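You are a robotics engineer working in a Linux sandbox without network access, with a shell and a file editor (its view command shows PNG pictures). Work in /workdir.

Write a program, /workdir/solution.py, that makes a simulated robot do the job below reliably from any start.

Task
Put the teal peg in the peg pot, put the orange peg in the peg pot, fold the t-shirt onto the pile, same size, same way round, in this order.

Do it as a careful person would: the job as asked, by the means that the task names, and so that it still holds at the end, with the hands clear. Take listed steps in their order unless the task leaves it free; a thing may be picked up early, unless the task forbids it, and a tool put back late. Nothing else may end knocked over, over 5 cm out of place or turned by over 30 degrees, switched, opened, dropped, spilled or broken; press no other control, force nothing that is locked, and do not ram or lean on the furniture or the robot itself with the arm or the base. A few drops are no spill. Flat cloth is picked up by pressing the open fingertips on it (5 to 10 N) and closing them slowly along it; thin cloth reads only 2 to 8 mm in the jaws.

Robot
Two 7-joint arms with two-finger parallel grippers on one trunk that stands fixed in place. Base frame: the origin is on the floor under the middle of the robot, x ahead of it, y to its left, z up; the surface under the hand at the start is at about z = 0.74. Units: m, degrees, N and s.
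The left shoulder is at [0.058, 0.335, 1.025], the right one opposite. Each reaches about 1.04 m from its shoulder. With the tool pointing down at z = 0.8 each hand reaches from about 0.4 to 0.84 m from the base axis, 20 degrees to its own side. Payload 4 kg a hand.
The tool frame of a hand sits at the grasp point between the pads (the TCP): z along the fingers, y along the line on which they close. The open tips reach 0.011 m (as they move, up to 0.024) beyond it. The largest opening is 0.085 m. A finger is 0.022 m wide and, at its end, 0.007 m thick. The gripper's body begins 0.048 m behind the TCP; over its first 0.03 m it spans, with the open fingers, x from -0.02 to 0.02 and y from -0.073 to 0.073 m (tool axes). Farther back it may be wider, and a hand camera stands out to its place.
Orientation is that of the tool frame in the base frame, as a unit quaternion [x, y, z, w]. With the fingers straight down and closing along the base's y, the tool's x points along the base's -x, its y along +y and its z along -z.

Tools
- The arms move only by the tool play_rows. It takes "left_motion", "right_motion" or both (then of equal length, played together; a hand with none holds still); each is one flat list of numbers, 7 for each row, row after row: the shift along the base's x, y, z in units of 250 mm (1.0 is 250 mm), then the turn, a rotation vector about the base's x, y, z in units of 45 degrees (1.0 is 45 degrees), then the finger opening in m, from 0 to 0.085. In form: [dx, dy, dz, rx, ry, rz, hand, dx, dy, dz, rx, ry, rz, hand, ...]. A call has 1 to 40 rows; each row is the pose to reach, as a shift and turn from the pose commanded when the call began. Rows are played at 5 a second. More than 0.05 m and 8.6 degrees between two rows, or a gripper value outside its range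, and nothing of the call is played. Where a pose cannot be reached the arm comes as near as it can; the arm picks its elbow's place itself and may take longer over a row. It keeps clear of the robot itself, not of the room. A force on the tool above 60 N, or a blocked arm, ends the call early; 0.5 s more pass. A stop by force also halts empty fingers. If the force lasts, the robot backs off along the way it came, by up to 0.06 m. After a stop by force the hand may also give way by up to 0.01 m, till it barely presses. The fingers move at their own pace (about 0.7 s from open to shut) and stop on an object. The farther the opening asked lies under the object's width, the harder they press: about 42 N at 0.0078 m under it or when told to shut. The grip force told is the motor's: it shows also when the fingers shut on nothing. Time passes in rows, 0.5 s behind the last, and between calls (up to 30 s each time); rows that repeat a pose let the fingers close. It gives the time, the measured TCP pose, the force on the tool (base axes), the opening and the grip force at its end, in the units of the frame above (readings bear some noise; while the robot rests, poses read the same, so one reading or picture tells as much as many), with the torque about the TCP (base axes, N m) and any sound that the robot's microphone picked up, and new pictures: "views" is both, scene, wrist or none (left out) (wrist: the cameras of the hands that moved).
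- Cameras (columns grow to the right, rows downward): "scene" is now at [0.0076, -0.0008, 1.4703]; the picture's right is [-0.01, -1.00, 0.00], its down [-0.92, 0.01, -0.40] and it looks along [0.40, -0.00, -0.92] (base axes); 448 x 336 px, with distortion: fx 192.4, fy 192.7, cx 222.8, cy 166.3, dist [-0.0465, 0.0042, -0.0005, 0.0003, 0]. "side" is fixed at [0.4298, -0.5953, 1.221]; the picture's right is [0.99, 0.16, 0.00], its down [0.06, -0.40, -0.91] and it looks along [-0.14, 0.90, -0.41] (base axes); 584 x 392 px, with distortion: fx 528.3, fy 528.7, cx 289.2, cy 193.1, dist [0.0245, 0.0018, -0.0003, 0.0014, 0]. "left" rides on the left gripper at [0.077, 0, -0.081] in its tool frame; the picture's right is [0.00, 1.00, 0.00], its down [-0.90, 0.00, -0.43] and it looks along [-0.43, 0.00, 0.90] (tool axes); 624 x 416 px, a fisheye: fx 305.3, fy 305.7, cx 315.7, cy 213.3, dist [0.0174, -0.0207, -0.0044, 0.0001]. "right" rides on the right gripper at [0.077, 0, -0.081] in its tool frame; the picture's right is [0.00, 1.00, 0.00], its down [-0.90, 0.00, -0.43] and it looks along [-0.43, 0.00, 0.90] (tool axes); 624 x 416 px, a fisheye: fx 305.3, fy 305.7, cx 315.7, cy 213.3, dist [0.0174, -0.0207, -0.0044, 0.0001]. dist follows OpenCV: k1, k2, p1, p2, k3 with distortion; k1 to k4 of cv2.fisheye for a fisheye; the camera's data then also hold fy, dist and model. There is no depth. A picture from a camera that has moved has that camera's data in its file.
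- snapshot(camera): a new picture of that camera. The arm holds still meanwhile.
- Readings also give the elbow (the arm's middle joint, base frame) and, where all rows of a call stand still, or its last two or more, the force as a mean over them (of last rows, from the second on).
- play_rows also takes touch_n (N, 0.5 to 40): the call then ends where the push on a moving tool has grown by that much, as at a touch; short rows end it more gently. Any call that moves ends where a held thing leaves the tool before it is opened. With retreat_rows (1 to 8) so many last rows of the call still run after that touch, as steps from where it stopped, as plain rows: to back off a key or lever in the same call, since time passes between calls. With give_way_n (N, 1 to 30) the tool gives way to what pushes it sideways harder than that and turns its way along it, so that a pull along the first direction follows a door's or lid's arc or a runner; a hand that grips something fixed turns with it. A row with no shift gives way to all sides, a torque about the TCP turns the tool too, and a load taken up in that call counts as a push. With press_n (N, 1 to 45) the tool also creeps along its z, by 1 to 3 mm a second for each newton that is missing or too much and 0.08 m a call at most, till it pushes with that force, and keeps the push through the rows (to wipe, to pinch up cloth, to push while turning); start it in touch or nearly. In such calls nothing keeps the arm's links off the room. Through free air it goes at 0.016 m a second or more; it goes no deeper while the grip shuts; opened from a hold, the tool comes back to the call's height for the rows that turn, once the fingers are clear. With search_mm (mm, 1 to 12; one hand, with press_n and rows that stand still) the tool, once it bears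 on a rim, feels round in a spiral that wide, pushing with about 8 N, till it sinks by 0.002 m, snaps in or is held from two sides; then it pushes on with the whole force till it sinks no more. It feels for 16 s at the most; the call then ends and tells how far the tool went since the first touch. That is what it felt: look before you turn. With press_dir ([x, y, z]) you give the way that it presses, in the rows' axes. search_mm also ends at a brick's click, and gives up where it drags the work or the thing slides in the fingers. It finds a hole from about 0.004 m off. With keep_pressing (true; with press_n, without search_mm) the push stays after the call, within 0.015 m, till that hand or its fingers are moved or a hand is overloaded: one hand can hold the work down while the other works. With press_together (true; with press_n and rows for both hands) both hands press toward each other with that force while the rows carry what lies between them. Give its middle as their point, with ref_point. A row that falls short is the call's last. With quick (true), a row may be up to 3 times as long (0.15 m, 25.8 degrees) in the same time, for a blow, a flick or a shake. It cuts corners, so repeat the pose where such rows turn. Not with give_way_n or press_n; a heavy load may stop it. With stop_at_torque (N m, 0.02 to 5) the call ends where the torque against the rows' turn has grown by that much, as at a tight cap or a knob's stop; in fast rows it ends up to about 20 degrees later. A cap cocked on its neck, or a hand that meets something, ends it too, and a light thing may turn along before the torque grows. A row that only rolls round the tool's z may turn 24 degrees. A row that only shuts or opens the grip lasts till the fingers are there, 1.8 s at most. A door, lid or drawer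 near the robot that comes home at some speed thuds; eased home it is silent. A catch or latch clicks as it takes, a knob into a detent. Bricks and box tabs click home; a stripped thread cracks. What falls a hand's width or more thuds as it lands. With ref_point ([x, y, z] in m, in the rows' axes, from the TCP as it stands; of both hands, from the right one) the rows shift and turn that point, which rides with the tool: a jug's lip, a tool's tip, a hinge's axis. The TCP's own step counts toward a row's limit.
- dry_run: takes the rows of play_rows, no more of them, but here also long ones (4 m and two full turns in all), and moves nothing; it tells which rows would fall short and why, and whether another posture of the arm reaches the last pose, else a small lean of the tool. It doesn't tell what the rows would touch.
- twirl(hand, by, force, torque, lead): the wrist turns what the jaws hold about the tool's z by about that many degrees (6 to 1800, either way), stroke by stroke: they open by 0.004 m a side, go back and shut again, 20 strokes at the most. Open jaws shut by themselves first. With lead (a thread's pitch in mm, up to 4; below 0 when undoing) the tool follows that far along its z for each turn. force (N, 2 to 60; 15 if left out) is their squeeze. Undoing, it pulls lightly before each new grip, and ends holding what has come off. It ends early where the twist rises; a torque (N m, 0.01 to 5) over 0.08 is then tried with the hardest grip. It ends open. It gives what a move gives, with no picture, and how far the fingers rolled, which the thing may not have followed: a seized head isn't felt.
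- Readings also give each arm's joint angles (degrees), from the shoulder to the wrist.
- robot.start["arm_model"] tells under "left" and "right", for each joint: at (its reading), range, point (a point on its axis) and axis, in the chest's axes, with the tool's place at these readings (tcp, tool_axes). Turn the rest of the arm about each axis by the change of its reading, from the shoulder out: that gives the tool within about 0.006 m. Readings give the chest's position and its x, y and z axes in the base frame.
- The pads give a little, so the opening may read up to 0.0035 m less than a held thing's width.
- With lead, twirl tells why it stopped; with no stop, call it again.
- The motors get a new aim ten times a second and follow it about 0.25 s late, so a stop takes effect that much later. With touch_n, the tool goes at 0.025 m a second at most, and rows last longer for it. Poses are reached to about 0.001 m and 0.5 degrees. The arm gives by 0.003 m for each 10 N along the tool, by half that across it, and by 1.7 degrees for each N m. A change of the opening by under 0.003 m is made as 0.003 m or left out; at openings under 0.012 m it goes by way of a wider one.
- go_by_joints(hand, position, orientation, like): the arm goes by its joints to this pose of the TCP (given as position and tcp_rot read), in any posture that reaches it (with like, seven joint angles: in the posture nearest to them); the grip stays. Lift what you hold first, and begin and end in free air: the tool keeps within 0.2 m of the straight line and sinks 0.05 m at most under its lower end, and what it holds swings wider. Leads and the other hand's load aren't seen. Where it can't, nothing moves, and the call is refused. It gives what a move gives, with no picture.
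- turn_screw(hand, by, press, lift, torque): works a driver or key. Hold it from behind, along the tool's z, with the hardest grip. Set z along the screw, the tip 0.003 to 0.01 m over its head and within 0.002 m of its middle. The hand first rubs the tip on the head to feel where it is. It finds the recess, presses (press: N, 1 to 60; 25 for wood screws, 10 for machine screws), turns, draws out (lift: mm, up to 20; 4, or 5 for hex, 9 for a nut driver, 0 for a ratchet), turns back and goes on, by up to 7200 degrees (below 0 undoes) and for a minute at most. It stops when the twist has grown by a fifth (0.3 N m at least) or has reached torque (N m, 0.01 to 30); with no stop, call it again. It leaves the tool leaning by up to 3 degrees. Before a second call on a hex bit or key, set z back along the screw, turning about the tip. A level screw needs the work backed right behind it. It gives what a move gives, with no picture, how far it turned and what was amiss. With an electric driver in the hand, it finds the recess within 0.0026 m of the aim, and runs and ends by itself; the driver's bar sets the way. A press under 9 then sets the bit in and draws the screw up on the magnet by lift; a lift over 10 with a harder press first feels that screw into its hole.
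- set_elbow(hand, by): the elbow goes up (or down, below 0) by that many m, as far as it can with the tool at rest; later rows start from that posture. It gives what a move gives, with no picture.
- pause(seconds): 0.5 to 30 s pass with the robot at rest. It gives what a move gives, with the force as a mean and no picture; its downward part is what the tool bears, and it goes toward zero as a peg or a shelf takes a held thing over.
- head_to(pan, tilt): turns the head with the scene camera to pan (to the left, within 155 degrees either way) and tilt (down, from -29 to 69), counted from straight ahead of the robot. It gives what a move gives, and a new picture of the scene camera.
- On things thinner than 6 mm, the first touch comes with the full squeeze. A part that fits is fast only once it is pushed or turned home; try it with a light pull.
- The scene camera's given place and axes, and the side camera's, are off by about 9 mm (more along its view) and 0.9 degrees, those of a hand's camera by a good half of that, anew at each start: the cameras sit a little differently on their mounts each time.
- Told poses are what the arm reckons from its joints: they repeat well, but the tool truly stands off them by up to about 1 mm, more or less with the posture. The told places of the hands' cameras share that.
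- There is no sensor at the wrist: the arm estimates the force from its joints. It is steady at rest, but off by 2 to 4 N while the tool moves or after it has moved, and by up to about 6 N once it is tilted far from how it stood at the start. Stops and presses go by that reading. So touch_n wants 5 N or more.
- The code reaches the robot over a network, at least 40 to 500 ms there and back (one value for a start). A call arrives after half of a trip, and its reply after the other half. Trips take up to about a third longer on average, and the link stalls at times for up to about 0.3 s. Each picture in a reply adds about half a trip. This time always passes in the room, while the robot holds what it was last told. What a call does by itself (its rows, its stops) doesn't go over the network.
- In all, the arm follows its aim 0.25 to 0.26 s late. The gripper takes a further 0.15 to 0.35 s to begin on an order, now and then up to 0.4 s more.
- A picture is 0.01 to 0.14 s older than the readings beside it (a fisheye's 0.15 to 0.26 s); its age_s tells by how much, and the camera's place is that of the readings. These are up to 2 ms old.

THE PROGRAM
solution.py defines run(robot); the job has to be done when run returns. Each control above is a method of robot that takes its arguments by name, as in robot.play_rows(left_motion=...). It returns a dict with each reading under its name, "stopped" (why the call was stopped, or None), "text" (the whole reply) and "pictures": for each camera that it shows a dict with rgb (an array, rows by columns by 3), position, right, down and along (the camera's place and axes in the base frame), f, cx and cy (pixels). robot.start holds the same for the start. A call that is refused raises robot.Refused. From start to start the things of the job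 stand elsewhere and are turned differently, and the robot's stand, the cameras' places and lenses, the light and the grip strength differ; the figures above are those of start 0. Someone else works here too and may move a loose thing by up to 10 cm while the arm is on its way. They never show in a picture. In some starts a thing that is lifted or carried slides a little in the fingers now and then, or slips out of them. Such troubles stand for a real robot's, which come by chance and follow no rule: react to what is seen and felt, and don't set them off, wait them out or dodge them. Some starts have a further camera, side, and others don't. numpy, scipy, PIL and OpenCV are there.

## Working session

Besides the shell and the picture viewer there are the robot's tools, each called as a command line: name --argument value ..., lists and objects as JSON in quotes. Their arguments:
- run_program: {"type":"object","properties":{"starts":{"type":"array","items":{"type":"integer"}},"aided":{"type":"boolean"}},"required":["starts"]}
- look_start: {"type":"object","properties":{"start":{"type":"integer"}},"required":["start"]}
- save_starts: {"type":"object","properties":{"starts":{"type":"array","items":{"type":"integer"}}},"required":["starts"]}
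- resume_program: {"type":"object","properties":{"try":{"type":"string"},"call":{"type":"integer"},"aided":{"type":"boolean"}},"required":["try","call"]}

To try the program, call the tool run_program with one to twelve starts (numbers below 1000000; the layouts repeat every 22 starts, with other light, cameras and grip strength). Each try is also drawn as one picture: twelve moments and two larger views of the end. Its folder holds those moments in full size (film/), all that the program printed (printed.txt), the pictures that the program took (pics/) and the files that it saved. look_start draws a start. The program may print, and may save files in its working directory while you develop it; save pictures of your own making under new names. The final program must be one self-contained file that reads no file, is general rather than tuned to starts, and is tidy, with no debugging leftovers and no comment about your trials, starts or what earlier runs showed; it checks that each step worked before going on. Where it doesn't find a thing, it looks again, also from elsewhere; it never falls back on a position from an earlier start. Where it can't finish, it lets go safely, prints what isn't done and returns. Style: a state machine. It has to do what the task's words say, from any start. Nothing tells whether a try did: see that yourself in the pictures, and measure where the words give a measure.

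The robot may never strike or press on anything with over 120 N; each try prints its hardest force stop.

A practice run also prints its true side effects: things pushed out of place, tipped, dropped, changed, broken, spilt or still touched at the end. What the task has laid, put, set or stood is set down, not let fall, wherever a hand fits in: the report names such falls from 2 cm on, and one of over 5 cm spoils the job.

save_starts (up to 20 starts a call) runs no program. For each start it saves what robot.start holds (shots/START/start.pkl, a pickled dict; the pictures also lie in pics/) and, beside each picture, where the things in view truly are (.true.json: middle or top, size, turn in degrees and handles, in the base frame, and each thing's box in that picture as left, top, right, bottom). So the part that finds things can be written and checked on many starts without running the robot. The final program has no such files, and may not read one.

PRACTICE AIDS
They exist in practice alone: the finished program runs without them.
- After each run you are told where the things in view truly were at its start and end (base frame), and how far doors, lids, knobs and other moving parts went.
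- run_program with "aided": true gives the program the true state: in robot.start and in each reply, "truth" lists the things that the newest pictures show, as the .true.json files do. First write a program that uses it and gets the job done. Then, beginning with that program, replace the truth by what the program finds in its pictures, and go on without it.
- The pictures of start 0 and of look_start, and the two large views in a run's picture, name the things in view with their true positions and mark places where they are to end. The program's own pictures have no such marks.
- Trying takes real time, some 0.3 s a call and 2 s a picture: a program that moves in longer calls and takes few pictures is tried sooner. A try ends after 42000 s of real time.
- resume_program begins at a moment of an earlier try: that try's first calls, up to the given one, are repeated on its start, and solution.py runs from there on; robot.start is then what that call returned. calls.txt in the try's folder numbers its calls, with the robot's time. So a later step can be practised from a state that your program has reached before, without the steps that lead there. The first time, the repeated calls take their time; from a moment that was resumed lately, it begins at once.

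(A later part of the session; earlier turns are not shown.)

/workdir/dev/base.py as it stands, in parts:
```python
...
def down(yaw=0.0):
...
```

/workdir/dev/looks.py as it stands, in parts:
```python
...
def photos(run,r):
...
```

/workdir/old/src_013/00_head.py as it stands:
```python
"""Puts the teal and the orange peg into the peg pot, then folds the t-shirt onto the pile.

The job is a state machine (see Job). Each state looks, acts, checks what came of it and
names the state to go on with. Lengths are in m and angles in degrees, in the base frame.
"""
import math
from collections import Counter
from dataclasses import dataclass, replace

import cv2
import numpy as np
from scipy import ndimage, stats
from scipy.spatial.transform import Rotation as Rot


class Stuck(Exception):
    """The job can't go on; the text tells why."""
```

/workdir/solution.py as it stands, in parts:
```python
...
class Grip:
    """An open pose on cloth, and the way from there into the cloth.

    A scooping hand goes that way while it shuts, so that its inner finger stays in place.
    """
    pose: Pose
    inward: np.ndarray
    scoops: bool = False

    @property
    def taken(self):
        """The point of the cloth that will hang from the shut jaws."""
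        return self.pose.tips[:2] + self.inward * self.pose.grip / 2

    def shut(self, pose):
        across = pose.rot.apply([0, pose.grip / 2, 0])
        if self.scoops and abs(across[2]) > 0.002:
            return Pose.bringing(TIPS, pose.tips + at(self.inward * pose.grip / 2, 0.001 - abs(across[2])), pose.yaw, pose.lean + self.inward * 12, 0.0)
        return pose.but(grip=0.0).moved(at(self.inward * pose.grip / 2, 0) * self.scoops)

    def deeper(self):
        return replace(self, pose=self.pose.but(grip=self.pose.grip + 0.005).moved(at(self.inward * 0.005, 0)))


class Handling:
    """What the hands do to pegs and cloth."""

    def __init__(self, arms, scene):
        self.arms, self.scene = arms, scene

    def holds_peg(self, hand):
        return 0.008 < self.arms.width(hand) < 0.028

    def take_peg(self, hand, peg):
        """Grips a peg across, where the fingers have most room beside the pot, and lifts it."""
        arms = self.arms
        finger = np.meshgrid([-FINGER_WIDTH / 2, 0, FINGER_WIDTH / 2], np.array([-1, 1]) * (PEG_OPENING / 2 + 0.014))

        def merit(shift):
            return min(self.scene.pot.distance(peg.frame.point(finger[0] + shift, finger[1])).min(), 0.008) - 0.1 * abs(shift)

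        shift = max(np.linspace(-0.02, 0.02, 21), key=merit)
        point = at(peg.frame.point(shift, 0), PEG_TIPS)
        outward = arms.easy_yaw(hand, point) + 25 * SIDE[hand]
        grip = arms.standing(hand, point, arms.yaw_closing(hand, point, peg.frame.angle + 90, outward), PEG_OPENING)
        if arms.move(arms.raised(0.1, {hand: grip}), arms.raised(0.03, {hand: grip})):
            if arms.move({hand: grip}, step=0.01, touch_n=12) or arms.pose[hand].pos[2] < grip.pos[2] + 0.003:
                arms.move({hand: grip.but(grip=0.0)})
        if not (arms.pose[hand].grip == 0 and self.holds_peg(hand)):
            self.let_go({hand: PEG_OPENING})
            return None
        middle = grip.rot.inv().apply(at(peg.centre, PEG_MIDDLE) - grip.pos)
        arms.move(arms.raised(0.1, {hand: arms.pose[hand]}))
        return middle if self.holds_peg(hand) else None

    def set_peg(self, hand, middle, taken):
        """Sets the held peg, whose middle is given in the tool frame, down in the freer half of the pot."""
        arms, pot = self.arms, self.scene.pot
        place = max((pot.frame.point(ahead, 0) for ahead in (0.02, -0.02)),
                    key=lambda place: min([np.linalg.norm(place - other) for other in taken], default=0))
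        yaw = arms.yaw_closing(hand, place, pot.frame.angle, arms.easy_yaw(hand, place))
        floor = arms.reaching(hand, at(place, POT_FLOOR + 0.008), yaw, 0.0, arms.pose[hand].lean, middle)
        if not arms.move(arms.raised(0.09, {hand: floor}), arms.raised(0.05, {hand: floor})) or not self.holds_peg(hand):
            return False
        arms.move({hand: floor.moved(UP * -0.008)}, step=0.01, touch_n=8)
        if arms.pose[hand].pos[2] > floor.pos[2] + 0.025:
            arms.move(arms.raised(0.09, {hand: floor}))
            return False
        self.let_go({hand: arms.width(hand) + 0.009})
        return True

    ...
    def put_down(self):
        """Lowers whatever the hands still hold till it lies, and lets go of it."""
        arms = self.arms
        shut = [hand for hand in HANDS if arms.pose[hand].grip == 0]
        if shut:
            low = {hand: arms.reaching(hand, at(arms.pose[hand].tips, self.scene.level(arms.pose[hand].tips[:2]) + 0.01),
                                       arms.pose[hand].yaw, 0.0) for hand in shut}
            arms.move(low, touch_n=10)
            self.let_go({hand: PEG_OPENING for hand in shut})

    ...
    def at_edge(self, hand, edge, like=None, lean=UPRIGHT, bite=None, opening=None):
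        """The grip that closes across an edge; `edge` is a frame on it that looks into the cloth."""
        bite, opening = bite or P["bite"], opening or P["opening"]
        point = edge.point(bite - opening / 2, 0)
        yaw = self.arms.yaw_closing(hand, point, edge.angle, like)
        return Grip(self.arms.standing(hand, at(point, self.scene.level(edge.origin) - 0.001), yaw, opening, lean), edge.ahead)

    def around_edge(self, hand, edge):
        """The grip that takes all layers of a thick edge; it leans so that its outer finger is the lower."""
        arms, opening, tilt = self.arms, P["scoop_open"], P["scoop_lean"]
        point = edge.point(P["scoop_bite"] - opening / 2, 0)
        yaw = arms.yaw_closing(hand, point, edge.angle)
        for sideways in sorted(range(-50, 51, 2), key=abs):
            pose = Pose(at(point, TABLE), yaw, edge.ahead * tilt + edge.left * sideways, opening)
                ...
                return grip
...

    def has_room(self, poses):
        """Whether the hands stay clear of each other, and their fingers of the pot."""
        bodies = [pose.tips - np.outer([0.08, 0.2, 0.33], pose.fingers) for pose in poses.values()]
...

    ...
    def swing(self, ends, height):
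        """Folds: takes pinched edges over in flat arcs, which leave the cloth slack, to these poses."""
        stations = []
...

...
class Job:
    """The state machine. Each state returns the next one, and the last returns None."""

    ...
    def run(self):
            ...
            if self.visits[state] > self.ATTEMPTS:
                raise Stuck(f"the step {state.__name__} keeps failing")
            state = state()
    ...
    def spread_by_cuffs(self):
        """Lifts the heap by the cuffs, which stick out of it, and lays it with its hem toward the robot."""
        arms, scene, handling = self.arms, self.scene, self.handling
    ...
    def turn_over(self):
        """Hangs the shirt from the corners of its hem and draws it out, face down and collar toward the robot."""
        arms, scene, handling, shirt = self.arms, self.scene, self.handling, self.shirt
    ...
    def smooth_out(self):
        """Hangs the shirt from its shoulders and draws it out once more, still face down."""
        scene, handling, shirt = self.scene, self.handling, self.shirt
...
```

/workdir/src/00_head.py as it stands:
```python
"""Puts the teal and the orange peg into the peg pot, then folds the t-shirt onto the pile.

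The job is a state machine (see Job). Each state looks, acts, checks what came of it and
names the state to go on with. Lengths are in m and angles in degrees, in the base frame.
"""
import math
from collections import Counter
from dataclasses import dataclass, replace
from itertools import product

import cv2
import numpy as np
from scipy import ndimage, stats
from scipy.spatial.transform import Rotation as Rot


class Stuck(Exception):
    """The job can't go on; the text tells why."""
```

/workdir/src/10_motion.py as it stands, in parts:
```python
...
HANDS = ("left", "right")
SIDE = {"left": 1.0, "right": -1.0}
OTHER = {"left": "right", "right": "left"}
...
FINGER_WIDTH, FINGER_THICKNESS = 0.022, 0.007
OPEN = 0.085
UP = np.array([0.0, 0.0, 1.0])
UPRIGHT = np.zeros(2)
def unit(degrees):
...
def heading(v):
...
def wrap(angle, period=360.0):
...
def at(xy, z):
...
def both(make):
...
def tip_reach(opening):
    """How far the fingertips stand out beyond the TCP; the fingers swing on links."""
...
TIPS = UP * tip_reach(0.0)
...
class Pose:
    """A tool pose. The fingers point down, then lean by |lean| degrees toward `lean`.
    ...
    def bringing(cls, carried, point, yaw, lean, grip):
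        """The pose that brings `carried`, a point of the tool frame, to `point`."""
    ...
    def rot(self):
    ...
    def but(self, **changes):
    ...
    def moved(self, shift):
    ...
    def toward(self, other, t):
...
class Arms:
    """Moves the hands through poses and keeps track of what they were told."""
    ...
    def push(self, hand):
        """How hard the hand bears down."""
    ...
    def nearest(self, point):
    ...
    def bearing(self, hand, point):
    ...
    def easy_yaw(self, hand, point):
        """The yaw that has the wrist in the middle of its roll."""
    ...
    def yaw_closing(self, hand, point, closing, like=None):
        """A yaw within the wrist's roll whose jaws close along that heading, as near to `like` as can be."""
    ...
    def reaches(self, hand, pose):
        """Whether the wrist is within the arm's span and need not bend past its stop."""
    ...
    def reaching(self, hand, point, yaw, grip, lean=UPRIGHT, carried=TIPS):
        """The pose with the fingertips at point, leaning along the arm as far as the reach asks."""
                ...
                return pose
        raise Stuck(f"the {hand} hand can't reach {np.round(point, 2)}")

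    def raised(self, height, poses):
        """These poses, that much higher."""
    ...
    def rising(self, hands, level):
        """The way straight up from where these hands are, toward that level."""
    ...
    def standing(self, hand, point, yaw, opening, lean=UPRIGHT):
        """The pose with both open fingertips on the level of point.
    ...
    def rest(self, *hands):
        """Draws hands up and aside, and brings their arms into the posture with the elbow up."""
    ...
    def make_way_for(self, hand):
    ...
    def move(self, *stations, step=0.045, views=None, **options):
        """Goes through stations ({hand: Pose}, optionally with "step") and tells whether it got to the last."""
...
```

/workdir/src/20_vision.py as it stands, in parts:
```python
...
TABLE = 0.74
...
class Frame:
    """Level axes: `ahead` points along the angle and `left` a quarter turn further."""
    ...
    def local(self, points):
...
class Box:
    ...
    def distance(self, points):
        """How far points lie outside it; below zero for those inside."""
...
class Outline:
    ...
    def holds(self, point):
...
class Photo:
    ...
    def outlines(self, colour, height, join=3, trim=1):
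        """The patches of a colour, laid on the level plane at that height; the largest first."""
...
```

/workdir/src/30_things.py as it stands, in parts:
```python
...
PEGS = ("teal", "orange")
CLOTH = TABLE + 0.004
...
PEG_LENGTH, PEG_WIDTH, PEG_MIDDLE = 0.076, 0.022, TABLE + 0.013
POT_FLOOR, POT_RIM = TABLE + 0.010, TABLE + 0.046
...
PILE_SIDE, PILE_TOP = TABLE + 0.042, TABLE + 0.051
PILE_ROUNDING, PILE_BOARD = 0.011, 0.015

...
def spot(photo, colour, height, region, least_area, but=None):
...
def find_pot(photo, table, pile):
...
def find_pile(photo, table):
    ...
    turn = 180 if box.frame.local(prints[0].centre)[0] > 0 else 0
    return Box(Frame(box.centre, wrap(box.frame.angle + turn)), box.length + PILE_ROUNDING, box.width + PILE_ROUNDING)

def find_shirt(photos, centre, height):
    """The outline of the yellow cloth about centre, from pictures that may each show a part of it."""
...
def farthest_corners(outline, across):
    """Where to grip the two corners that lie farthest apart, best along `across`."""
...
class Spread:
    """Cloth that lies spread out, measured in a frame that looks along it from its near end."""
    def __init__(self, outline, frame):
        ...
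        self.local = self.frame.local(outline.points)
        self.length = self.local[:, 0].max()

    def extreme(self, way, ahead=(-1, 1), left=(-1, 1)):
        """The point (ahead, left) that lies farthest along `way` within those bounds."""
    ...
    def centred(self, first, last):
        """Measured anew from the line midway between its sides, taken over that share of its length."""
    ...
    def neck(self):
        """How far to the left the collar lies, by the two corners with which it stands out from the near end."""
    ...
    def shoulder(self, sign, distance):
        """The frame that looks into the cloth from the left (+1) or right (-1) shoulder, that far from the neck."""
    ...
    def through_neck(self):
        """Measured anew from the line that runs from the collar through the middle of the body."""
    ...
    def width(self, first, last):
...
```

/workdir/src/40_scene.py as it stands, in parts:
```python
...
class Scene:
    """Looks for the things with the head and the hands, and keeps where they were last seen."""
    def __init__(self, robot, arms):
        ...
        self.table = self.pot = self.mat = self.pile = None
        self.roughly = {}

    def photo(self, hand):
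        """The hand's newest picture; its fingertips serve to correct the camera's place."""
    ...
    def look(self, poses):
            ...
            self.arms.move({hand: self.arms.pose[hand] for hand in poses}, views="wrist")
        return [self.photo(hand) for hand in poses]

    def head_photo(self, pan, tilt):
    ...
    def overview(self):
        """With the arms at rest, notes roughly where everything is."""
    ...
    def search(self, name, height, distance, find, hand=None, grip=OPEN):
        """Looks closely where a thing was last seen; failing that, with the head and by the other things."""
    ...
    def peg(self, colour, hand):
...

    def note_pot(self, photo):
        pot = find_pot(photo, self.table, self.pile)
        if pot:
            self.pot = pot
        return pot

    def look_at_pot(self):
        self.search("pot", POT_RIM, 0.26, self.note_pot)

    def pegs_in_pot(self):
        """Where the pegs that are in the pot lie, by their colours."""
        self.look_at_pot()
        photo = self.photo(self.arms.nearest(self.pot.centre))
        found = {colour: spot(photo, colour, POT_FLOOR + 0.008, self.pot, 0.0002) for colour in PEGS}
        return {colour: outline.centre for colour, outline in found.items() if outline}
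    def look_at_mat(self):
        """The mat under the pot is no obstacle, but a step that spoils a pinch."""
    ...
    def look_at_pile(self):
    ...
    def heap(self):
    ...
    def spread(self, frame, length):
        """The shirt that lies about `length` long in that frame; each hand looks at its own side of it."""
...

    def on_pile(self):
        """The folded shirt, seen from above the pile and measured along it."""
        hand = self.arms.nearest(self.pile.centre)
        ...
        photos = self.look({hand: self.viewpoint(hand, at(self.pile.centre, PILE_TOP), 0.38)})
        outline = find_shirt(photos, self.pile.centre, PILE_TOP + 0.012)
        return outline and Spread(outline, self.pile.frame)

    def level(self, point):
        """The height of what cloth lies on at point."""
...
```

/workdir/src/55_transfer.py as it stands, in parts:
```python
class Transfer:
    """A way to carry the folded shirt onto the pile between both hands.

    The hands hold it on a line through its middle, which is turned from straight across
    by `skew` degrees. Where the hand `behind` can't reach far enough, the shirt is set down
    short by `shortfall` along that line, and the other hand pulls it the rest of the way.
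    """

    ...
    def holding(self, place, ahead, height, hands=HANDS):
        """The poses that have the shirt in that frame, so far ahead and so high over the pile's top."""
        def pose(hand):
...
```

View /workdir/tmp/a.png

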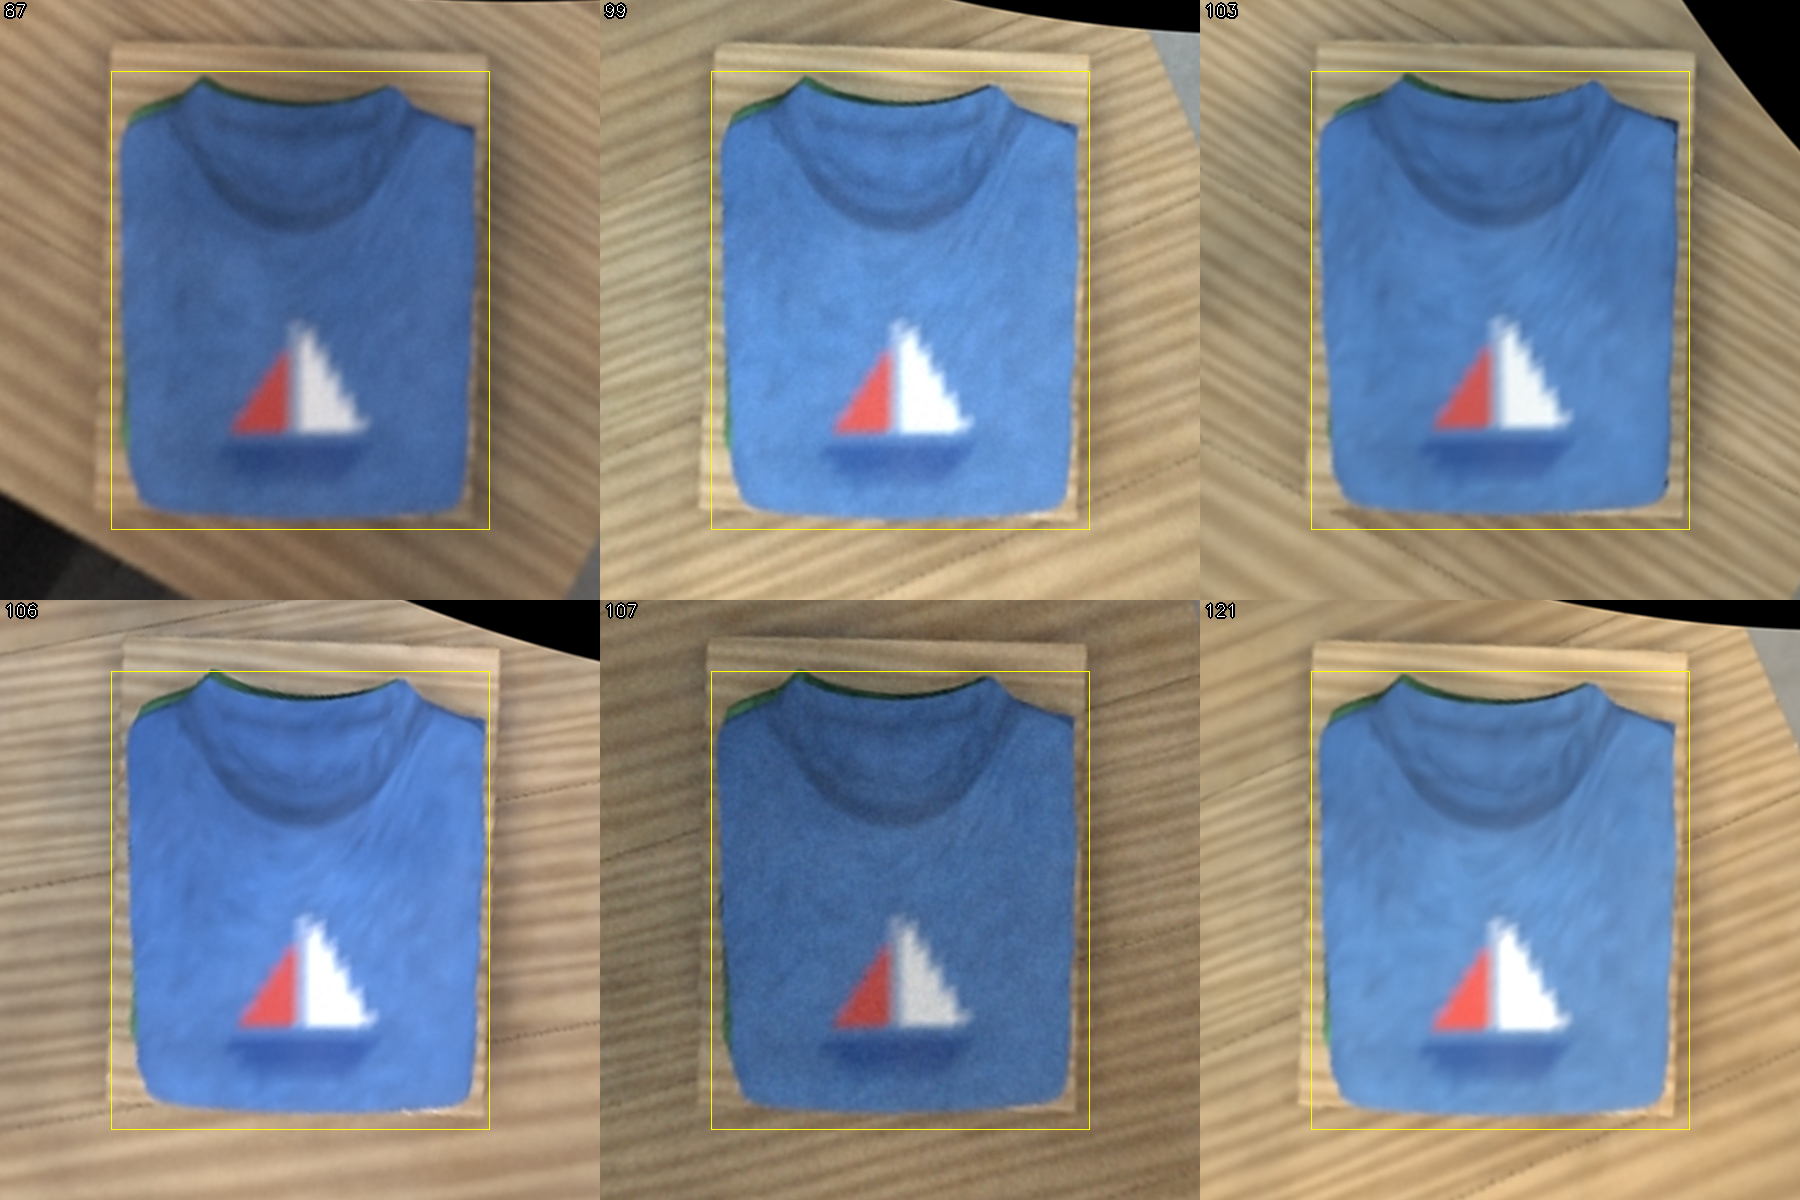

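```bash
cd /workdir; cp -r src old/src_014; cp dev/foot.py old/foot_014.py
python3 - <<'E'
import re
def sub(f,a,b):
    s=open(f).read(); assert s.count(a)==1,(f,a,s.count(a)); open(f,'w').write(s.replace(a,b))
f='src/00_head.py'
sub(f,'from collections import Counter\n','from collections import Counter\nfrom contextlib import suppress\n')
sub(f,'''    """The job can't go on; the text tells why."""
''','''    """The job can't go on; the text tells why."""


class Slipped(Exception):
    """A hand missed the cloth or lost it."""
''')
f='src/30_things.py'
sub(f,'PILE_ROUNDING, PILE_BOARD = 0.011, 0.015','PILE_BOARD = 0.02')
sub(f,'box.length + PILE_ROUNDING, box.width + PILE_ROUNDING)','box.length, box.width)')
sub(f,'''        self.length = self.local[:, 0].max()
''','''        self.length, self.span = np.ptp(self.local, axis=0)
''')
f='src/40_scene.py'
sub(f,'''        self.roughly = {}
''','''        self.roughly = {}
        self.photos = []
''')
sub(f,'''        return [self.photo(hand) for hand in poses]
''','''        self.photos = [self.photo(hand) for hand in poses]
        return self.photos
''')
sub(f,'''    def on_pile(self):
        """The folded shirt, seen from above the pile and measured along it."""''','''    def print_shows(self, outline):
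        """Whether the newest pictures show the print, which is on the shirt's front, within that outline."""
        return any(patch.area > 0.0001 and outline.holds(patch.centre)
                   for photo in self.photos for patch in photo.outlines("blue", CLOTH, trim=3))

    def on_pile(self):
        """The outline of the folded shirt, seen from above the pile."""''')
sub(f,'''        outline = find_shirt(photos, self.pile.centre, PILE_TOP + 0.012)
        return outline and Spread(outline, self.pile.frame)
''','''        return find_shirt(photos, self.pile.centre, PILE_TOP + 0.012)
''')
E
cat > src/50_handling.py <<'E'


# ---------------------------------------------------------------- handling

PEG_OPENING, PEG_TIPS = 0.036, TABLE + 0.008
PINCH_OPENING, PINCH_FORCE = 0.03, 8.0
SCOOP_OPENING, SCOOP_BITE, SCOOP_LEAN = 0.05, 0.04, 10
ANY_CLOTH, TWO_LAYERS, ALL_LAYERS = 0.0003, 0.0012, 0.005
HANDS_APART = 0.13


@dataclass(frozen=True, eq=False)
class Grip:
    """An open pose on cloth, and the way from there into the cloth.

    A scooping hand goes that way while it shuts, so that its inner finger stays in place.
    """
    pose: Pose
    inward: np.ndarray
    scoops: bool = False

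    @property
    def taken(self):
        """The point of the cloth that will hang from the shut jaws."""
        return self.pose.tips[:2] + self.inward * self.pose.grip / 2

    def shut(self, pose):
        """Where the hand ends that begins to shut at this pose."""
        if not self.scoops:
            return pose.but(grip=0.0)
        sink = abs(pose.rot.apply([0, pose.grip / 2, 0])[2]) - 0.001
        point = pose.tips + at(self.inward * pose.grip / 2, -sink)
        return Pose.bringing(TIPS, point, pose.yaw, pose.lean + self.inward * 12, 0.0)

    def deeper(self):
        return replace(self, pose=self.pose.but(grip=self.pose.grip + 0.005).moved(at(self.inward * 0.005, 0)))


class Handling:
    """What the hands do to pegs and cloth."""

    def __init__(self, arms, scene):
        self.arms, self.scene = arms, scene

    def holds_peg(self, hand):
        return 0.008 < self.arms.width(hand) < 0.028

    def take_peg(self, hand, peg):
        """Grips a peg across, where the fingers have most room beside the pot, and lifts it.

        Gives the peg's middle in the tool frame, or None if the hand is empty.
        """
        arms = self.arms
        ahead, left = np.meshgrid([-FINGER_WIDTH / 2, 0, FINGER_WIDTH / 2], np.array([-1, 1]) * (PEG_OPENING / 2 + 0.014))

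        def merit(shift):
            return min(self.scene.pot.distance(peg.frame.point(ahead + shift, left)).min(), 0.008) - 0.1 * abs(shift)

        point = at(peg.frame.point(max(np.linspace(-0.02, 0.02, 21), key=merit), 0), PEG_TIPS)
        outward = arms.easy_yaw(hand, point) + 25 * SIDE[hand]
        grip = arms.standing(hand, point, arms.yaw_closing(hand, point, peg.frame.angle + 90, outward), PEG_OPENING)
        if arms.move(arms.raised(0.1, {hand: grip}), arms.raised(0.03, {hand: grip})):
            if arms.move({hand: grip}, step=0.01, touch_n=12) or arms.pose[hand].pos[2] < grip.pos[2] + 0.003:
                arms.move({hand: grip.but(grip=0.0)})
        if not (arms.pose[hand].grip == 0 and self.holds_peg(hand)):
            self.let_go({hand: PEG_OPENING})
            return None
        middle = grip.rot.inv().apply(at(peg.centre, PEG_MIDDLE) - grip.pos)
        arms.move(arms.raised(0.1, {hand: arms.pose[hand]}))
        return middle if self.holds_peg(hand) else None

    def set_peg(self, hand, middle, taken):
        """Sets the held peg, whose middle is given in the tool frame, down in the freer half of the pot."""
        arms, pot = self.arms, self.scene.pot
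        place = max((pot.frame.point(ahead, 0) for ahead in (0.02, -0.02)),
                    key=lambda place: min([np.linalg.norm(place - other) for other in taken], default=0))
        yaw = arms.yaw_closing(hand, place, pot.frame.angle, arms.easy_yaw(hand, place))
        floor = arms.reaching(hand, at(place, POT_FLOOR + 0.008), yaw, 0.0, arms.pose[hand].lean, middle)
        if not (arms.move(arms.raised(0.09, {hand: floor}), arms.raised(0.05, {hand: floor})) and self.holds_peg(hand)):
            return False
        arms.move({hand: floor.moved(UP * -0.008)}, step=0.01, touch_n=8)
        if arms.pose[hand].pos[2] > floor.pos[2] + 0.025:
            arms.move(arms.raised(0.09, {hand: floor}))
            return False
        self.let_go({hand: arms.width(hand) + 0.009})
        return True

    def let_go(self, openings):
        opened = {hand: self.arms.pose[hand].but(grip=opening) for hand, opening in openings.items()}
        self.arms.move(opened)
        self.arms.move(self.arms.raised(0.1, opened))

    def put_down(self):
        """Lowers whatever the hands still hold till it lies, and lets go of it."""
        arms = self.arms
        shut = {hand: pose for hand, pose in arms.pose.items() if pose.grip == 0}
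        if shut:
            arms.move({hand: pose.moved(UP * min(self.scene.level(pose.tips[:2]) + 0.01 - pose.tips[2], 0))
                       for hand, pose in shut.items()}, touch_n=10)
            self.let_go({hand: PEG_OPENING for hand in shut})

    def holds_cloth(self, hand, least=ANY_CLOTH):
        return self.arms.pose[hand].grip == 0 and self.arms.width(hand) > least

    def at_edge(self, hand, edge, bite, like=None, lean=UPRIGHT, opening=PINCH_OPENING):
        """The grip that closes across an edge; `edge` is a frame on it that looks into the cloth."""
        point = edge.point(bite - opening / 2, 0)
        yaw = self.arms.yaw_closing(hand, point, edge.angle, like)
        pose = self.arms.standing(hand, at(point, self.scene.level(edge.origin) - 0.001), yaw, opening, lean)
        return Grip(pose, edge.ahead)

    def around_edge(self, hand, edge, level):
        """The grip that takes all layers of a thick edge; it leans so that its outer finger is the lower."""
        point = edge.point(SCOOP_BITE - SCOOP_OPENING / 2, 0)
        yaw = self.arms.yaw_closing(hand, point, edge.angle)
        corners = [[x * FINGER_WIDTH / 2, y * (SCOOP_OPENING / 2 + FINGER_THICKNESS), tip_reach(SCOOP_OPENING)]
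                   for x in (-1, 1) for y in (-1, 1)]
        for sideways in sorted(range(-50, 51, 2), key=abs):
            pose = Pose(at(point, level), yaw, edge.ahead * SCOOP_LEAN + edge.left * sideways, SCOOP_OPENING)
            tips = pose.rot.apply(corners)
            grip = Grip(pose.moved(at(-tips.mean(axis=0), -tips[:, 2].min() - 0.001)), edge.ahead, scoops=True)
            if self.arms.reaches(hand, grip.pose) and self.arms.reaches(hand, grip.shut(grip.pose)):
                return grip
        raise Stuck(f"the {hand} hand can't reach {np.round(point, 2)}")

    def has_room(self, grips):
        """Whether the hands stay clear of each other, and their fingers of the pot."""
        poses = [grip.pose for grip in grips.values()]
        bodies = [pose.tips - np.outer([0.08, 0.2, 0.33], pose.fingers) for pose in poses]
        if len(bodies) > 1 and np.linalg.norm(bodies[0][:, None] - bodies[1], axis=-1).min() < HANDS_APART:
            return False
        fingers = [pose.tips + pose.rot.apply([x * FINGER_WIDTH / 2, y * (pose.grip / 2 + 0.02), -z * 0.045])
                   for pose in poses for x in (-1, 1) for y in (-1, 0, 1) for z in (0, 1)]
        return self.scene.pot.distance(np.array(fingers)[:, :2]).min() > 0.002

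    def pinch(self, grips, approach=0.11, least=TWO_LAYERS):
        """Presses the open fingertips on the cloth and shuts them; a hand that gets too little tries farther in.

        Gives the grips as they were made.
        """
        arms, grips = self.arms, dict(grips)
        poses = {hand: grip.pose for hand, grip in grips.items()}
        if not (self.has_room(grips) and arms.move(arms.raised(approach, poses), arms.raised(0.03, poses))):
            raise Slipped
        idle = {hand: arms.push(hand) for hand in poses}
        for _ in range(3):
            arms.move(arms.raised(0.006, poses), poses)
            pressing = {hand: pose.moved(UP * 0.0003 * max(arms.push(hand) - idle[hand] - PINCH_FORCE, -6))
                        for hand, pose in poses.items()}
            shut = {hand: grips[hand].shut(pose) for hand, pose in pressing.items()}
            settling = [shut, shut] if any(grip.scoops for grip in grips.values()) else []
            arms.move(pressing, shut, *settling, step=0.005)
            empty = [hand for hand in poses if not self.holds_cloth(hand, least)]
            if not empty:
                return grips
            grips.update({hand: grips[hand].deeper() for hand in empty})
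            poses = {hand: grips[hand].pose for hand in empty}
            arms.move({hand: arms.pose[hand].moved(UP * 0.008) for hand in empty}, arms.raised(0.015, poses))
        self.let_go({hand: PINCH_OPENING for hand in grips})
        raise Slipped

    def carry(self, *stations, step=0.045):
        """Takes pinched cloth through stations, and checks that it is still held at the last."""
        if not (self.arms.move(*stations, step=step) and all(self.holds_cloth(hand) for hand in stations[-1])):
            raise Slipped

    def swing(self, ends, height):
        """Folds: takes pinched edges over in flat arcs, which leave the cloth slack, to these poses."""
        def on_arc(hand, phase):
            start, end = self.arms.pose[hand], ends[hand]
            pose = start.toward(end, (1 - math.cos(phase)) / 2)
            rise = height * np.linalg.norm(end.tips - start.tips) / 2 * math.sin(phase)
            return self.arms.reaching(hand, pose.tips + UP * rise, pose.yaw, 0.0, pose.lean)

        phases = np.linspace(0, math.pi, 7)[1:-1]
        self.carry(*[{hand: on_arc(hand, phase) for hand in ends} for phase in phases], ends, step=0.04)

    def release(self, sweeps):
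        """Opens, and sweeps the edges that stood up in the jaws flat by these level shifts."""
        opened, swept = {}, {}
        for hand, sweep in sweeps.items():
            pose = self.arms.pose[hand].but(grip=PINCH_OPENING)
            opened[hand] = pose = pose.moved(UP * abs(pose.rot.apply([0, pose.grip / 2, 0])[2]))
            swept[hand] = self.arms.reaching(hand, pose.tips + sweep, pose.yaw, pose.grip, pose.lean)
        self.arms.move(opened, swept, self.arms.raised(0.05, swept))
E
rm src/55_transfer.py
cat > src/55_folding.py <<'E'


# ---------------------------------------------------------------- folding

SHIRT_LENGTH, CUFF_SPAN = 0.435, 0.445
# What a fold's round edge takes from the packet's width and from its length.
SIDE_ROUNDING, END_ROUNDING = 0.007, 0.015
HEM_SWEEP, THIN_GAIN, CROSS_LEFT = 0.03, 0.008, 0.069
# The room that the cloth and the hands need about a lane, as discs (ahead, to either side, radius).
ROOM_FACE_UP = [(0.03, 0.15, 0.05), (0.1, 0.16, 0.0), (0.17, 0.21, 0.03), (0.23, 0.21, 0.01), (0.28, 0.2, 0.0)]
ROOM_FACE_DOWN = [(0.0, 0.07, 0.0), (0.05, 0.15, 0.0), (0.12, 0.21, 0.04), (0.2, 0.17, 0.0), (0.27, 0.16, 0.0),
                  (0.34, 0.16, 0.0), (0.42, 0.16, 0.04)]


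class Folding:
    """The two-handed moves that make a heap into a folded t-shirt.

    A lane is a frame on the table that looks away from the robot; the shirt is laid along it.
    """

    def __init__(self, handling):
        self.handling, self.arms, self.scene = handling, handling.arms, handling.scene

    def along(self, lane, half_span, *way):
        """Stations with the hands side by side over a lane, at points (ahead, height); the jaws close along it."""
        def pose(hand, ahead, height):
            yaw = self.arms.pose[hand].yaw
            point = at(lane.point(ahead, SIDE[hand] * half_span), TABLE + height)
            return self.arms.reaching(hand, point, yaw + wrap(lane.angle + 90 - yaw, 180), 0.0)

        return [{hand: pose(hand, *point) for hand in HANDS} for point in way]

    def lay_by_cuffs(self, heap, lane):
        """Lifts the heap by the cuffs, which stick out of it, and lays it with its hem toward the robot."""
        arms, handling, table = self.arms, self.handling, self.scene.table.frame
        cuffs = farthest_corners(heap, table.left)

        def grip(hand, twist):
            point = cuffs[hand].point(0.012, 0)
            yaw = arms.yaw_closing(hand, point, cuffs[hand].angle + 90 + twist, table.angle + 200 + 90 * SIDE[hand])
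            return Grip(arms.standing(hand, at(point, self.scene.level(point) + 0.0005), yaw, 0.04), cuffs[hand].ahead)

        for twists in sorted(product(range(-60, 61, 20), repeat=2), key=np.linalg.norm):
            grips = {hand: grip(hand, twist) for hand, twist in zip(HANDS, twists)}
            if handling.has_room(grips):
                break
        half = CUFF_SPAN / 2 - 0.011
        self.along(lane, half, (0.27, 0.11))
        handling.pinch(grips, approach=0.2)
        handling.carry(*self.along(lane, 0.17, (0.05, 0.336)), *self.along(lane, half, (-0.02, 0.346)))
        handling.carry(*self.along(lane, half, (0.27, 0.11)), *self.along(lane, half - 0.02, (0.26, 0.012)), step=0.04)
        handling.let_go(both(lambda hand: PINCH_OPENING))

    def lay_by_hem(self, shirt, lane):
        """Hangs the shirt from the corners of its hem and draws it out, face down and collar toward the robot."""
        arms, handling, bite = self.arms, self.handling, 0.034
        left, right = (shirt.frame.point(*shirt.extreme([-1.5, SIDE[hand]], ahead=(0, 0.08))) for hand in HANDS)
        shirt = Spread(shirt.outline, Frame((left + right) / 2, heading(left - right) - 90))

        def grip(hand):
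            side = SIDE[hand]
            end = shirt.end(-1, side * (np.linalg.norm(left - right) / 2 - 0.015))
            edge = Frame(shirt.frame.point(end, side * (shirt.side(side, end + 0.025) - 0.009)), shirt.frame.angle)
            return handling.at_edge(hand, edge, bite, shirt.frame.angle + 90)

        grips = handling.pinch(both(grip))
        half = np.linalg.norm(grips["left"].taken - grips["right"].taken) / 2 + 0.004
        end = SHIRT_LENGTH - bite + 0.012
        lifted = {hand: arms.reaching(hand, pose.tips + at(shirt.frame.ahead * 0.04, 0.2), pose.yaw, 0.0)
                  for hand, pose in arms.pose.items()}
        handling.carry(lifted, *self.along(lane, half, (0.04, 0.42), (-0.03, end + 0.025)))
        handling.carry(*self.along(lane, half, (end - 0.22, 0.23), (end - 0.03, 0.03), (end, 0.008)))
        handling.release(both(lambda hand: at(lane.ahead * 0.03, 0)))

    def lay_by_shoulders(self, shirt, lane):
        """Hangs the shirt from its shoulders and draws it out once more, still face down."""
        handling, half, bite = self.handling, 0.13, 0.024
        handling.pinch(both(lambda hand: handling.at_edge(hand, shirt.shoulder(SIDE[hand], half + 0.004), bite,
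                                                          shirt.frame.angle + 90)))
        held = 0.04 + bite
        hang = SHIRT_LENGTH - held + 0.03
        handling.carry(*self.along(lane, half, (0.15, 0.22), (0.36, hang), (0.5, hang + 0.01)))
        handling.carry(*self.along(lane, half, (held + 0.21, 0.22), (held + 0.02, 0.03), (held - 0.005, 0.008)))
        handling.release(both(lambda hand: at(lane.ahead * -0.02, 0.008)))

    def fold_side(self, shirt, own, line, cuff_height):
        """Folds the side of the hand `own` in, about a line that far from the middle.

        That hand takes the hem's corner, and the other one reaches across for the cuff.
        """
        arms, handling, frame = self.arms, self.handling, shirt.frame
        side, across = SIDE[own], OTHER[own]

        def edge(ahead, turn):
            return Frame(frame.point(ahead, side * shirt.side(side, ahead)), frame.angle - side * turn)

        def folded(hand, grip, stretch, height, yaw, lean):
            ahead, left = frame.local(grip.taken)
            out = min(2 * (line + SIDE_ROUNDING) - side * left, side * left) - THIN_GAIN * (arms.width(hand) < 0.0026)
            return arms.reaching(hand, at(frame.point(ahead + stretch, side * out), TABLE + height), yaw, 0.0, lean)

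        sleeve = shirt.extreme([-0.2, side], ahead=(0.08, 0.14))[0] - 0.015
        cuff_edge, hem_edge = edge(sleeve, 50), edge(shirt.extreme([1, side])[0] - 0.025, 90)
        leaning = handling.at_edge(across, cuff_edge, 0.027, lean=36 * unit(arms.bearing(across, cuff_edge.origin))).pose
        arms.make_way_for(across)
        cuff = handling.pinch({across: handling.at_edge(across, cuff_edge, 0.028, leaning.yaw)})[across]
        arms.move({across: arms.reaching(across, arms.pose[across].tips + UP * 0.012, leaning.yaw, 0.0, leaning.lean)})
        hem = handling.pinch({own: handling.at_edge(own, hem_edge, 0.026, lean=20 * frame.ahead)}, approach=0.2)[own]
        handling.swing({own: folded(own, hem, 0.005, 0.01, hem.pose.yaw, hem.pose.lean),
                        across: folded(across, cuff, -0.005, cuff_height, leaning.yaw - side * 60, leaning.lean * 0.3)}, 0.6)
        handling.release({own: at(-side * frame.left * HEM_SWEEP, 0), across: at(-side * frame.left * 0.03, 0)})
        home = at(frame.point(sleeve, -side * 0.1), TABLE + 0.1)
        arms.move({**arms.rising([own], 0.92), across: arms.reaching(across, home, leaning.yaw, PINCH_OPENING, leaning.lean / 2)})

    def fold_across(self, shirt, length):
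        """Folds the collar's half over the hem's half, to that length."""
        handling, frame = self.handling, shirt.frame
        yaw = frame.angle + (270 if frame.origin @ frame.left > 0 else 90)

        def grip(hand):
            left = SIDE[hand] * CROSS_LEFT
            edge = Frame(frame.point(shirt.end(-1, left), left), frame.angle)
            return handling.at_edge(hand, edge, 0.036, yaw, -SIDE[hand] * 12 * frame.left, opening=0.04)

        def folded(hand, grip):
            ahead, left = frame.local(grip.taken)
            point = at(frame.point(2 * (length + END_ROUNDING) - ahead, left), TABLE + 0.022)
            return self.arms.reaching(hand, point, grip.pose.yaw, 0.0, grip.pose.lean)

        grips = handling.pinch(both(grip))
        handling.swing({hand: folded(hand, grip) for hand, grip in grips.items()}, 0.55)
        handling.release(both(lambda hand: at(frame.ahead * 0.05, 0)))
E
cat > src/57_stacking.py <<'E'


# ---------------------------------------------------------------- stacking

# The way down onto the pile: how far ahead of their last place the hands are, how high, and how much slack they give.
LANDING = [(0.0, 0.12, 0.0), (0.0, 0.066, 0.0), (0.0, 0.03, 0.0), (0.0, 0.01, 0.0)]
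HOLD_AT, CARRY_LEAN, BEST_SKEW, MOST_SKEW = 0.11, 35, 30, 30
EDGE_SWEEP, LONGEST_PULL = 0.06, 0.13


class Transfer:
    """A way to carry the folded shirt onto the pile between both hands.

    The hands hold it on a line through its middle, which is turned from straight across
    by `skew` degrees. Where the hand `behind` can't reach far enough, the shirt is set down
    short by `shortfall` along that line, and the other hand pulls it the rest of the way.
    """

    def __init__(self, handling, shirt, skew):
        self.arms, self.shirt, self.skew = handling.arms, shirt, skew
        pile = handling.scene.pile.frame
        self.goal = Frame(pile.point(-shirt.length / 2, 0), pile.angle)
        self.behind = OTHER[self.arms.nearest(pile.origin)]
        self.shortfall = math.inf
        with suppress(Stuck):
            middle = shirt.frame.point(HOLD_AT, 0)
            self.grips = both(lambda hand: handling.around_edge(hand, shirt.edge(SIDE[hand], middle, skew), TABLE))
            self.plan({hand: grip.shut(grip.pose) for hand, grip in self.grips.items()})

    def plan(self, held):
        self.held = held
        self.shortfall = next((short for short in np.arange(0, LONGEST_PULL + 0.03, 0.004) if self.within_reach(short)), math.inf)

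    def within_reach(self, short):
        try:
            return all(np.linalg.norm(pose.lean) < 72 for station in self.landing(short) for pose in station.values())
        except Stuck:
            return False

    def outward(self, hand, place=None):
        return SIDE[hand] * unit((place or self.goal).angle + 90 + self.skew)

    def short_of_goal(self, short):
        return Frame(self.goal.origin + short * self.outward(self.behind), self.goal.angle)

    def holding(self, place, ahead, height, slack):
        """The poses that have the shirt in that frame, so far ahead and so high over the pile's top."""
        def pose(hand):
            frame, held, outward = self.shirt.frame, self.held[hand], self.outward(hand, place)
            point = at(place.point(*frame.local(held.tips[:2]) + [ahead, 0]) - outward * slack, PILE_TOP + height)
            return self.arms.reaching(hand, point, held.yaw + place.angle - frame.angle, 0.0, -outward * CARRY_LEAN)

        return both(pose)

    def flight(self):
        start, end = self.shirt.frame, self.short_of_goal(self.shortfall)
        ahead, height, slack = LANDING[0]
        return [self.holding(Frame(start.origin + (end.origin - start.origin) * t, start.angle + (end.angle - start.angle) * t),
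                             ahead * t, height, slack) for t in np.linspace(0, 1, 5)]

    def landing(self, short):
        return [self.holding(self.short_of_goal(short), *stage) for stage in LANDING[1:]]


class Stacking:
    """The moves that bring the folded shirt onto the pile."""

    def __init__(self, handling):
        self.handling, self.arms = handling, handling.arms

    def carry_over(self, shirt, most_skew):
        """Takes the shirt by both its sides and carries it, level, onto the pile."""
        handling = self.handling
        transfers = [Transfer(handling, shirt, skew) for skew in range(most_skew, -most_skew - 1, -10)]
        transfer = min(transfers, key=lambda transfer: transfer.shortfall + 0.0005 * abs(abs(transfer.skew) - BEST_SKEW))
        if transfer.shortfall > LONGEST_PULL:
            raise Stuck("the hands can't both reach the pile")
        handling.pinch(transfer.grips, least=ALL_LAYERS)
        transfer.plan(dict(self.arms.pose))
        handling.carry(*transfer.flight(), step=0.035)
        handling.carry(*transfer.landing(transfer.shortfall), step=0.02)
        sweeps = both(lambda hand: at(transfer.outward(hand) * EDGE_SWEEP, 0))
        if transfer.shortfall > 0.006:
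            handling.release({transfer.behind: sweeps[transfer.behind]})
            self.pull(OTHER[transfer.behind], -transfer.shortfall * transfer.outward(transfer.behind))
        else:
            handling.release(sweeps)

    def shift(self, outline, shift):
        """Moves the shirt that lies on the pile, by the edge that looks the way it has to go."""
        edge = Spread(outline, Frame(outline.centre, heading(shift) - 90)).edge(1, outline.centre)
        hand = self.arms.nearest(edge.origin)
        self.arms.make_way_for(hand)
        self.handling.pinch({hand: self.handling.around_edge(hand, edge, PILE_TOP + 0.002)}, least=ALL_LAYERS)
        self.pull(hand, shift)

    def pull(self, hand, shift):
        """Draws the shirt over the pile by the held edge, which is lifted to make up for the cloth's give."""
        held, way = self.arms.pose[hand], unit(heading(shift))
        lift = 0.025 + 0.5 * min(np.linalg.norm(shift), 0.06)
        points = [at(held.tips[:2] + shift * share, PILE_TOP + height) for share, height in ((0.2, lift), (0.8, lift), (1, 0.01))]
        self.handling.carry(*[{hand: self.arms.reaching(hand, point, held.yaw, 0.0, -way * CARRY_LEAN)} for point in points], step=0.02)
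        self.handling.release({hand: at(way * EDGE_SWEEP, 0)})
E
cat > src/60_job.py <<'E'


# ---------------------------------------------------------------- the job

TOLERANCE = 0.025


class Job:
    """The state machine. Each state returns the next one, and the last returns None."""

    ATTEMPTS = 4

    def __init__(self, robot):
        self.arms = Arms(robot)
        self.scene = Scene(robot, self.arms)
        self.handling = Handling(self.arms, self.scene)
        self.folding, self.stacking = Folding(self.handling), Stacking(self.handling)
        self.visits = Counter()
        self.potted = {}
        self.shirt = None
        self.stacked = False

    def run(self):
        state = self.survey
        while state:
            self.visits[state] += 1
            if self.visits[state] > self.ATTEMPTS:
                raise Stuck(f"the step {state.__name__} keeps failing")
            try:
                state = state()
            except Slipped:
                state = self.recover(state)

    def recover(self, state):
        """Lets go after a miss or a slip, and sees whether that step can be done again."""
        self.handling.put_down()
        if state in (self.spread_by_cuffs, self.straighten):
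            return state
        self.shirt = self.scene.spread(self.shirt.frame, self.shirt.length)
        return self.first_ready(state)

    def first_ready(self, *states):
        """The first of these states for which the shirt lies as it must; failing all, the folding begins anew."""
        shirt = self.shirt
        face_down = shirt.length > 0.33 and not self.scene.print_shows(shirt.outline)
        drawn_out = face_down and shirt.length > 0.39
        ready = {
            self.turn_over: shirt.length > 0.22 and shirt.span > 0.35 and 0.24 < shirt.width(0.15, 0.4) < 0.35,
            self.smooth_out: face_down and shirt.span > 0.3 and shirt.width(0.52, 0.92) > 0.2,
            self.fold_left_side: drawn_out and shirt.span > 0.26,
            self.fold_right_side: drawn_out and shirt.local[:, 1].max() < 0.125,
            self.fold_across: drawn_out and shirt.span < 0.22,
            self.stack: shirt.length < 0.3 and shirt.span < 0.25,
        }
        return next((state for state in states if ready[state]), self.spread_by_cuffs)

    def not_done(self):
        pegs = [f"the {colour} peg isn't in the pot" for colour in PEGS if colour not in self.potted]
        return pegs if self.stacked else pegs + ["the t-shirt isn't folded neatly on the pile"]

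    def survey(self):
        self.scene.overview()
        self.scene.look_at_pile()
        self.scene.look_at_pot()
        return self.put_teal_peg

    def put_teal_peg(self):
        return self.put_orange_peg if self.put_peg("teal") else self.put_teal_peg

    def put_orange_peg(self):
        if not self.put_peg("orange"):
            return self.put_orange_peg
        self.scene.look_at_mat()
        return self.spread_by_cuffs

    def put_peg(self, colour):
        """Tries to put a peg into the pot, and tells whether it lies there now."""
        scene, handling = self.scene, self.handling
        hand = self.arms.nearest(scene.pot.centre)
        middle = handling.take_peg(hand, scene.peg(colour, hand))
        if middle is None:
            return False
        for _ in range(self.ATTEMPTS):
            if not handling.holds_peg(hand) or handling.set_peg(hand, middle, self.potted.values()):
                break
            scene.look_at_pot(hand, grip=0.0)
        else:
            raise Stuck(f"the {colour} peg doesn't go into the pot")
        self.potted = scene.pegs_in_pot()
        return colour in self.potted

    def spread_by_cuffs(self):
        lane = self.scene.lane(ROOM_FACE_UP)
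        self.folding.lay_by_cuffs(self.scene.heap(), lane)
        self.shirt = self.scene.spread(lane, 0.27)
        return self.first_ready(self.turn_over)

    def turn_over(self):
        lane = self.scene.lane(ROOM_FACE_DOWN)
        self.folding.lay_by_hem(self.shirt, lane)
        self.shirt = self.scene.spread(lane, SHIRT_LENGTH)
        return self.first_ready(self.smooth_out)

    def smooth_out(self):
        lane = self.scene.lane(ROOM_FACE_DOWN)
        self.folding.lay_by_shoulders(self.shirt.centred(0.52, 0.92), lane)
        shirt = self.scene.spread(lane, SHIRT_LENGTH).centred(0.52, 0.92)
        self.shirt = shirt.through_neck()
        smooth = shirt.length > 0.405 and shirt.width(0.52, 0.92) > 0.3 and abs(shirt.neck()) < 0.025
        if smooth or self.visits[self.smooth_out] > 2:
            return self.first_ready(self.fold_left_side, self.smooth_out)
        return self.first_ready(self.smooth_out)

    def fold_left_side(self):
        self.folding.fold_side(self.shirt, "left", self.scene.pile.width / 2 - SIDE_SPREAD, 0.01)
        self.shirt = self.scene.spread(self.shirt.frame, self.shirt.length)
        return self.first_ready(self.fold_right_side, self.fold_left_side)

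    def fold_right_side(self):
        """Makes up for half of what the left fold came out too wide or too narrow."""
        line = self.scene.pile.width / 2 - SIDE_SPREAD
        surplus = np.median([self.shirt.side(1, ahead) for ahead in np.linspace(0.06, 0.4, 9)]) - line
        self.folding.fold_side(self.shirt, "right", line - np.clip(surplus / 2, -0.005, 0.012), 0.022)
        self.shirt = self.scene.spread(self.shirt.frame, self.shirt.length)
        return self.first_ready(self.fold_across, self.fold_right_side)

    def fold_across(self):
        strip, length = self.shirt.centred(0.15, 0.9), self.scene.pile.length
        self.folding.fold_across(strip, length)
        self.shirt = self.scene.spread(Frame(strip.frame.point(length, 0), strip.frame.angle), length)
        return self.first_ready(self.stack, self.fold_across)

    def stack(self):
        self.scene.look_at_pile()
        self.stacking.carry_over(self.shirt.centred(0.15, 0.8), MOST_SKEW if self.visits[self.stack] == 1 else 10)
        return self.straighten

    def straighten(self):
        """Compares the shirt with the pile, and pulls it into place if it lies too far off."""
        pile, outline = self.scene.pile, self.scene.on_pile()
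        if outline is None or pile.distance(outline.centre) > 0:
            return self.recover(self.stack)
        box = outline.box(pile.frame.angle)
        offset = pile.frame.local(box.centre)
        surplus = abs(np.array([box.length - pile.length, box.width - pile.width]))
        misfit = abs(offset) + surplus / 2
        self.stacked = max(*misfit, *surplus) <= TOLERANCE
        axis = misfit.argmax()
        if misfit[axis] < 0.85 * TOLERANCE or abs(offset[axis]) < 0.01 or self.visits[self.straighten] > 2:
            return self.finish
        self.stacking.shift(outline, -offset[axis] * unit(pile.frame.angle + 90 * axis))
        return self.straighten

    def finish(self):
        """Makes sure that both pegs are still in the pot, and draws the hands back."""
        self.potted = self.scene.pegs_in_pot()
        for colour in PEGS:
            if colour not in self.potted:
                self.put_peg(colour)
                return self.finish
        self.arms.rest(*HANDS)
        return None


def run(robot):
    job = Job(robot)
    try:
        job.run()
    except (Stuck, robot.Refused) as reason:
        print("Giving up:", reason)
        with suppress(Stuck, robot.Refused):
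            job.handling.put_down()
            job.arms.rest(*HANDS)
    for missing in job.not_done():
        print("Not done:", missing)
E
python3 - <<'E'
def sub(f,a,b):
    s=open(f).read(); assert s.count(a)==1,(f,a,s.count(a)); open(f,'w').write(s.replace(a,b))
sub('/workdir/src/40_scene.py','''    def note_pot(self, photo):
        pot = find_pot(photo, self.table, self.pile)
        if pot:
            self.pot = pot
        return pot

    def look_at_pot(self):
        self.search("pot", POT_RIM, 0.26, self.note_pot)
''','''    def look_at_pot(self, hand=None, grip=OPEN):
        self.pot = self.search("pot", POT_RIM, 0.26, lambda photo: find_pot(photo, self.table, self.pile), hand, grip)
''')
sub('/workdir/src/40_scene.py','''        photo = self.photo(self.arms.nearest(self.pot.centre))
        found = {colour: spot(photo, colour,''','''        found = {colour: spot(self.photos[0], colour,''')
sub('/workdir/src/55_folding.py','''HEM_SWEEP, THIN_GAIN''','''SIDE_SPREAD = 0.007
HEM_SWEEP, THIN_GAIN''')
E
grep -n "overview\|rest(" src/40_scene.py
```

```text
49:    def overview(self):
51:        self.arms.rest(*HANDS)
73:                self.overview()
76:                thing = self.close_in(hand or self.arms.nearest(place), name, at(place, height), distance, find, grip)
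114:        self.mat = self.close_in(self.arms.nearest(place), "mat", at(place, MAT_TOP), 0.36,
147:        hand = self.arms.nearest(self.pile.centre)
```

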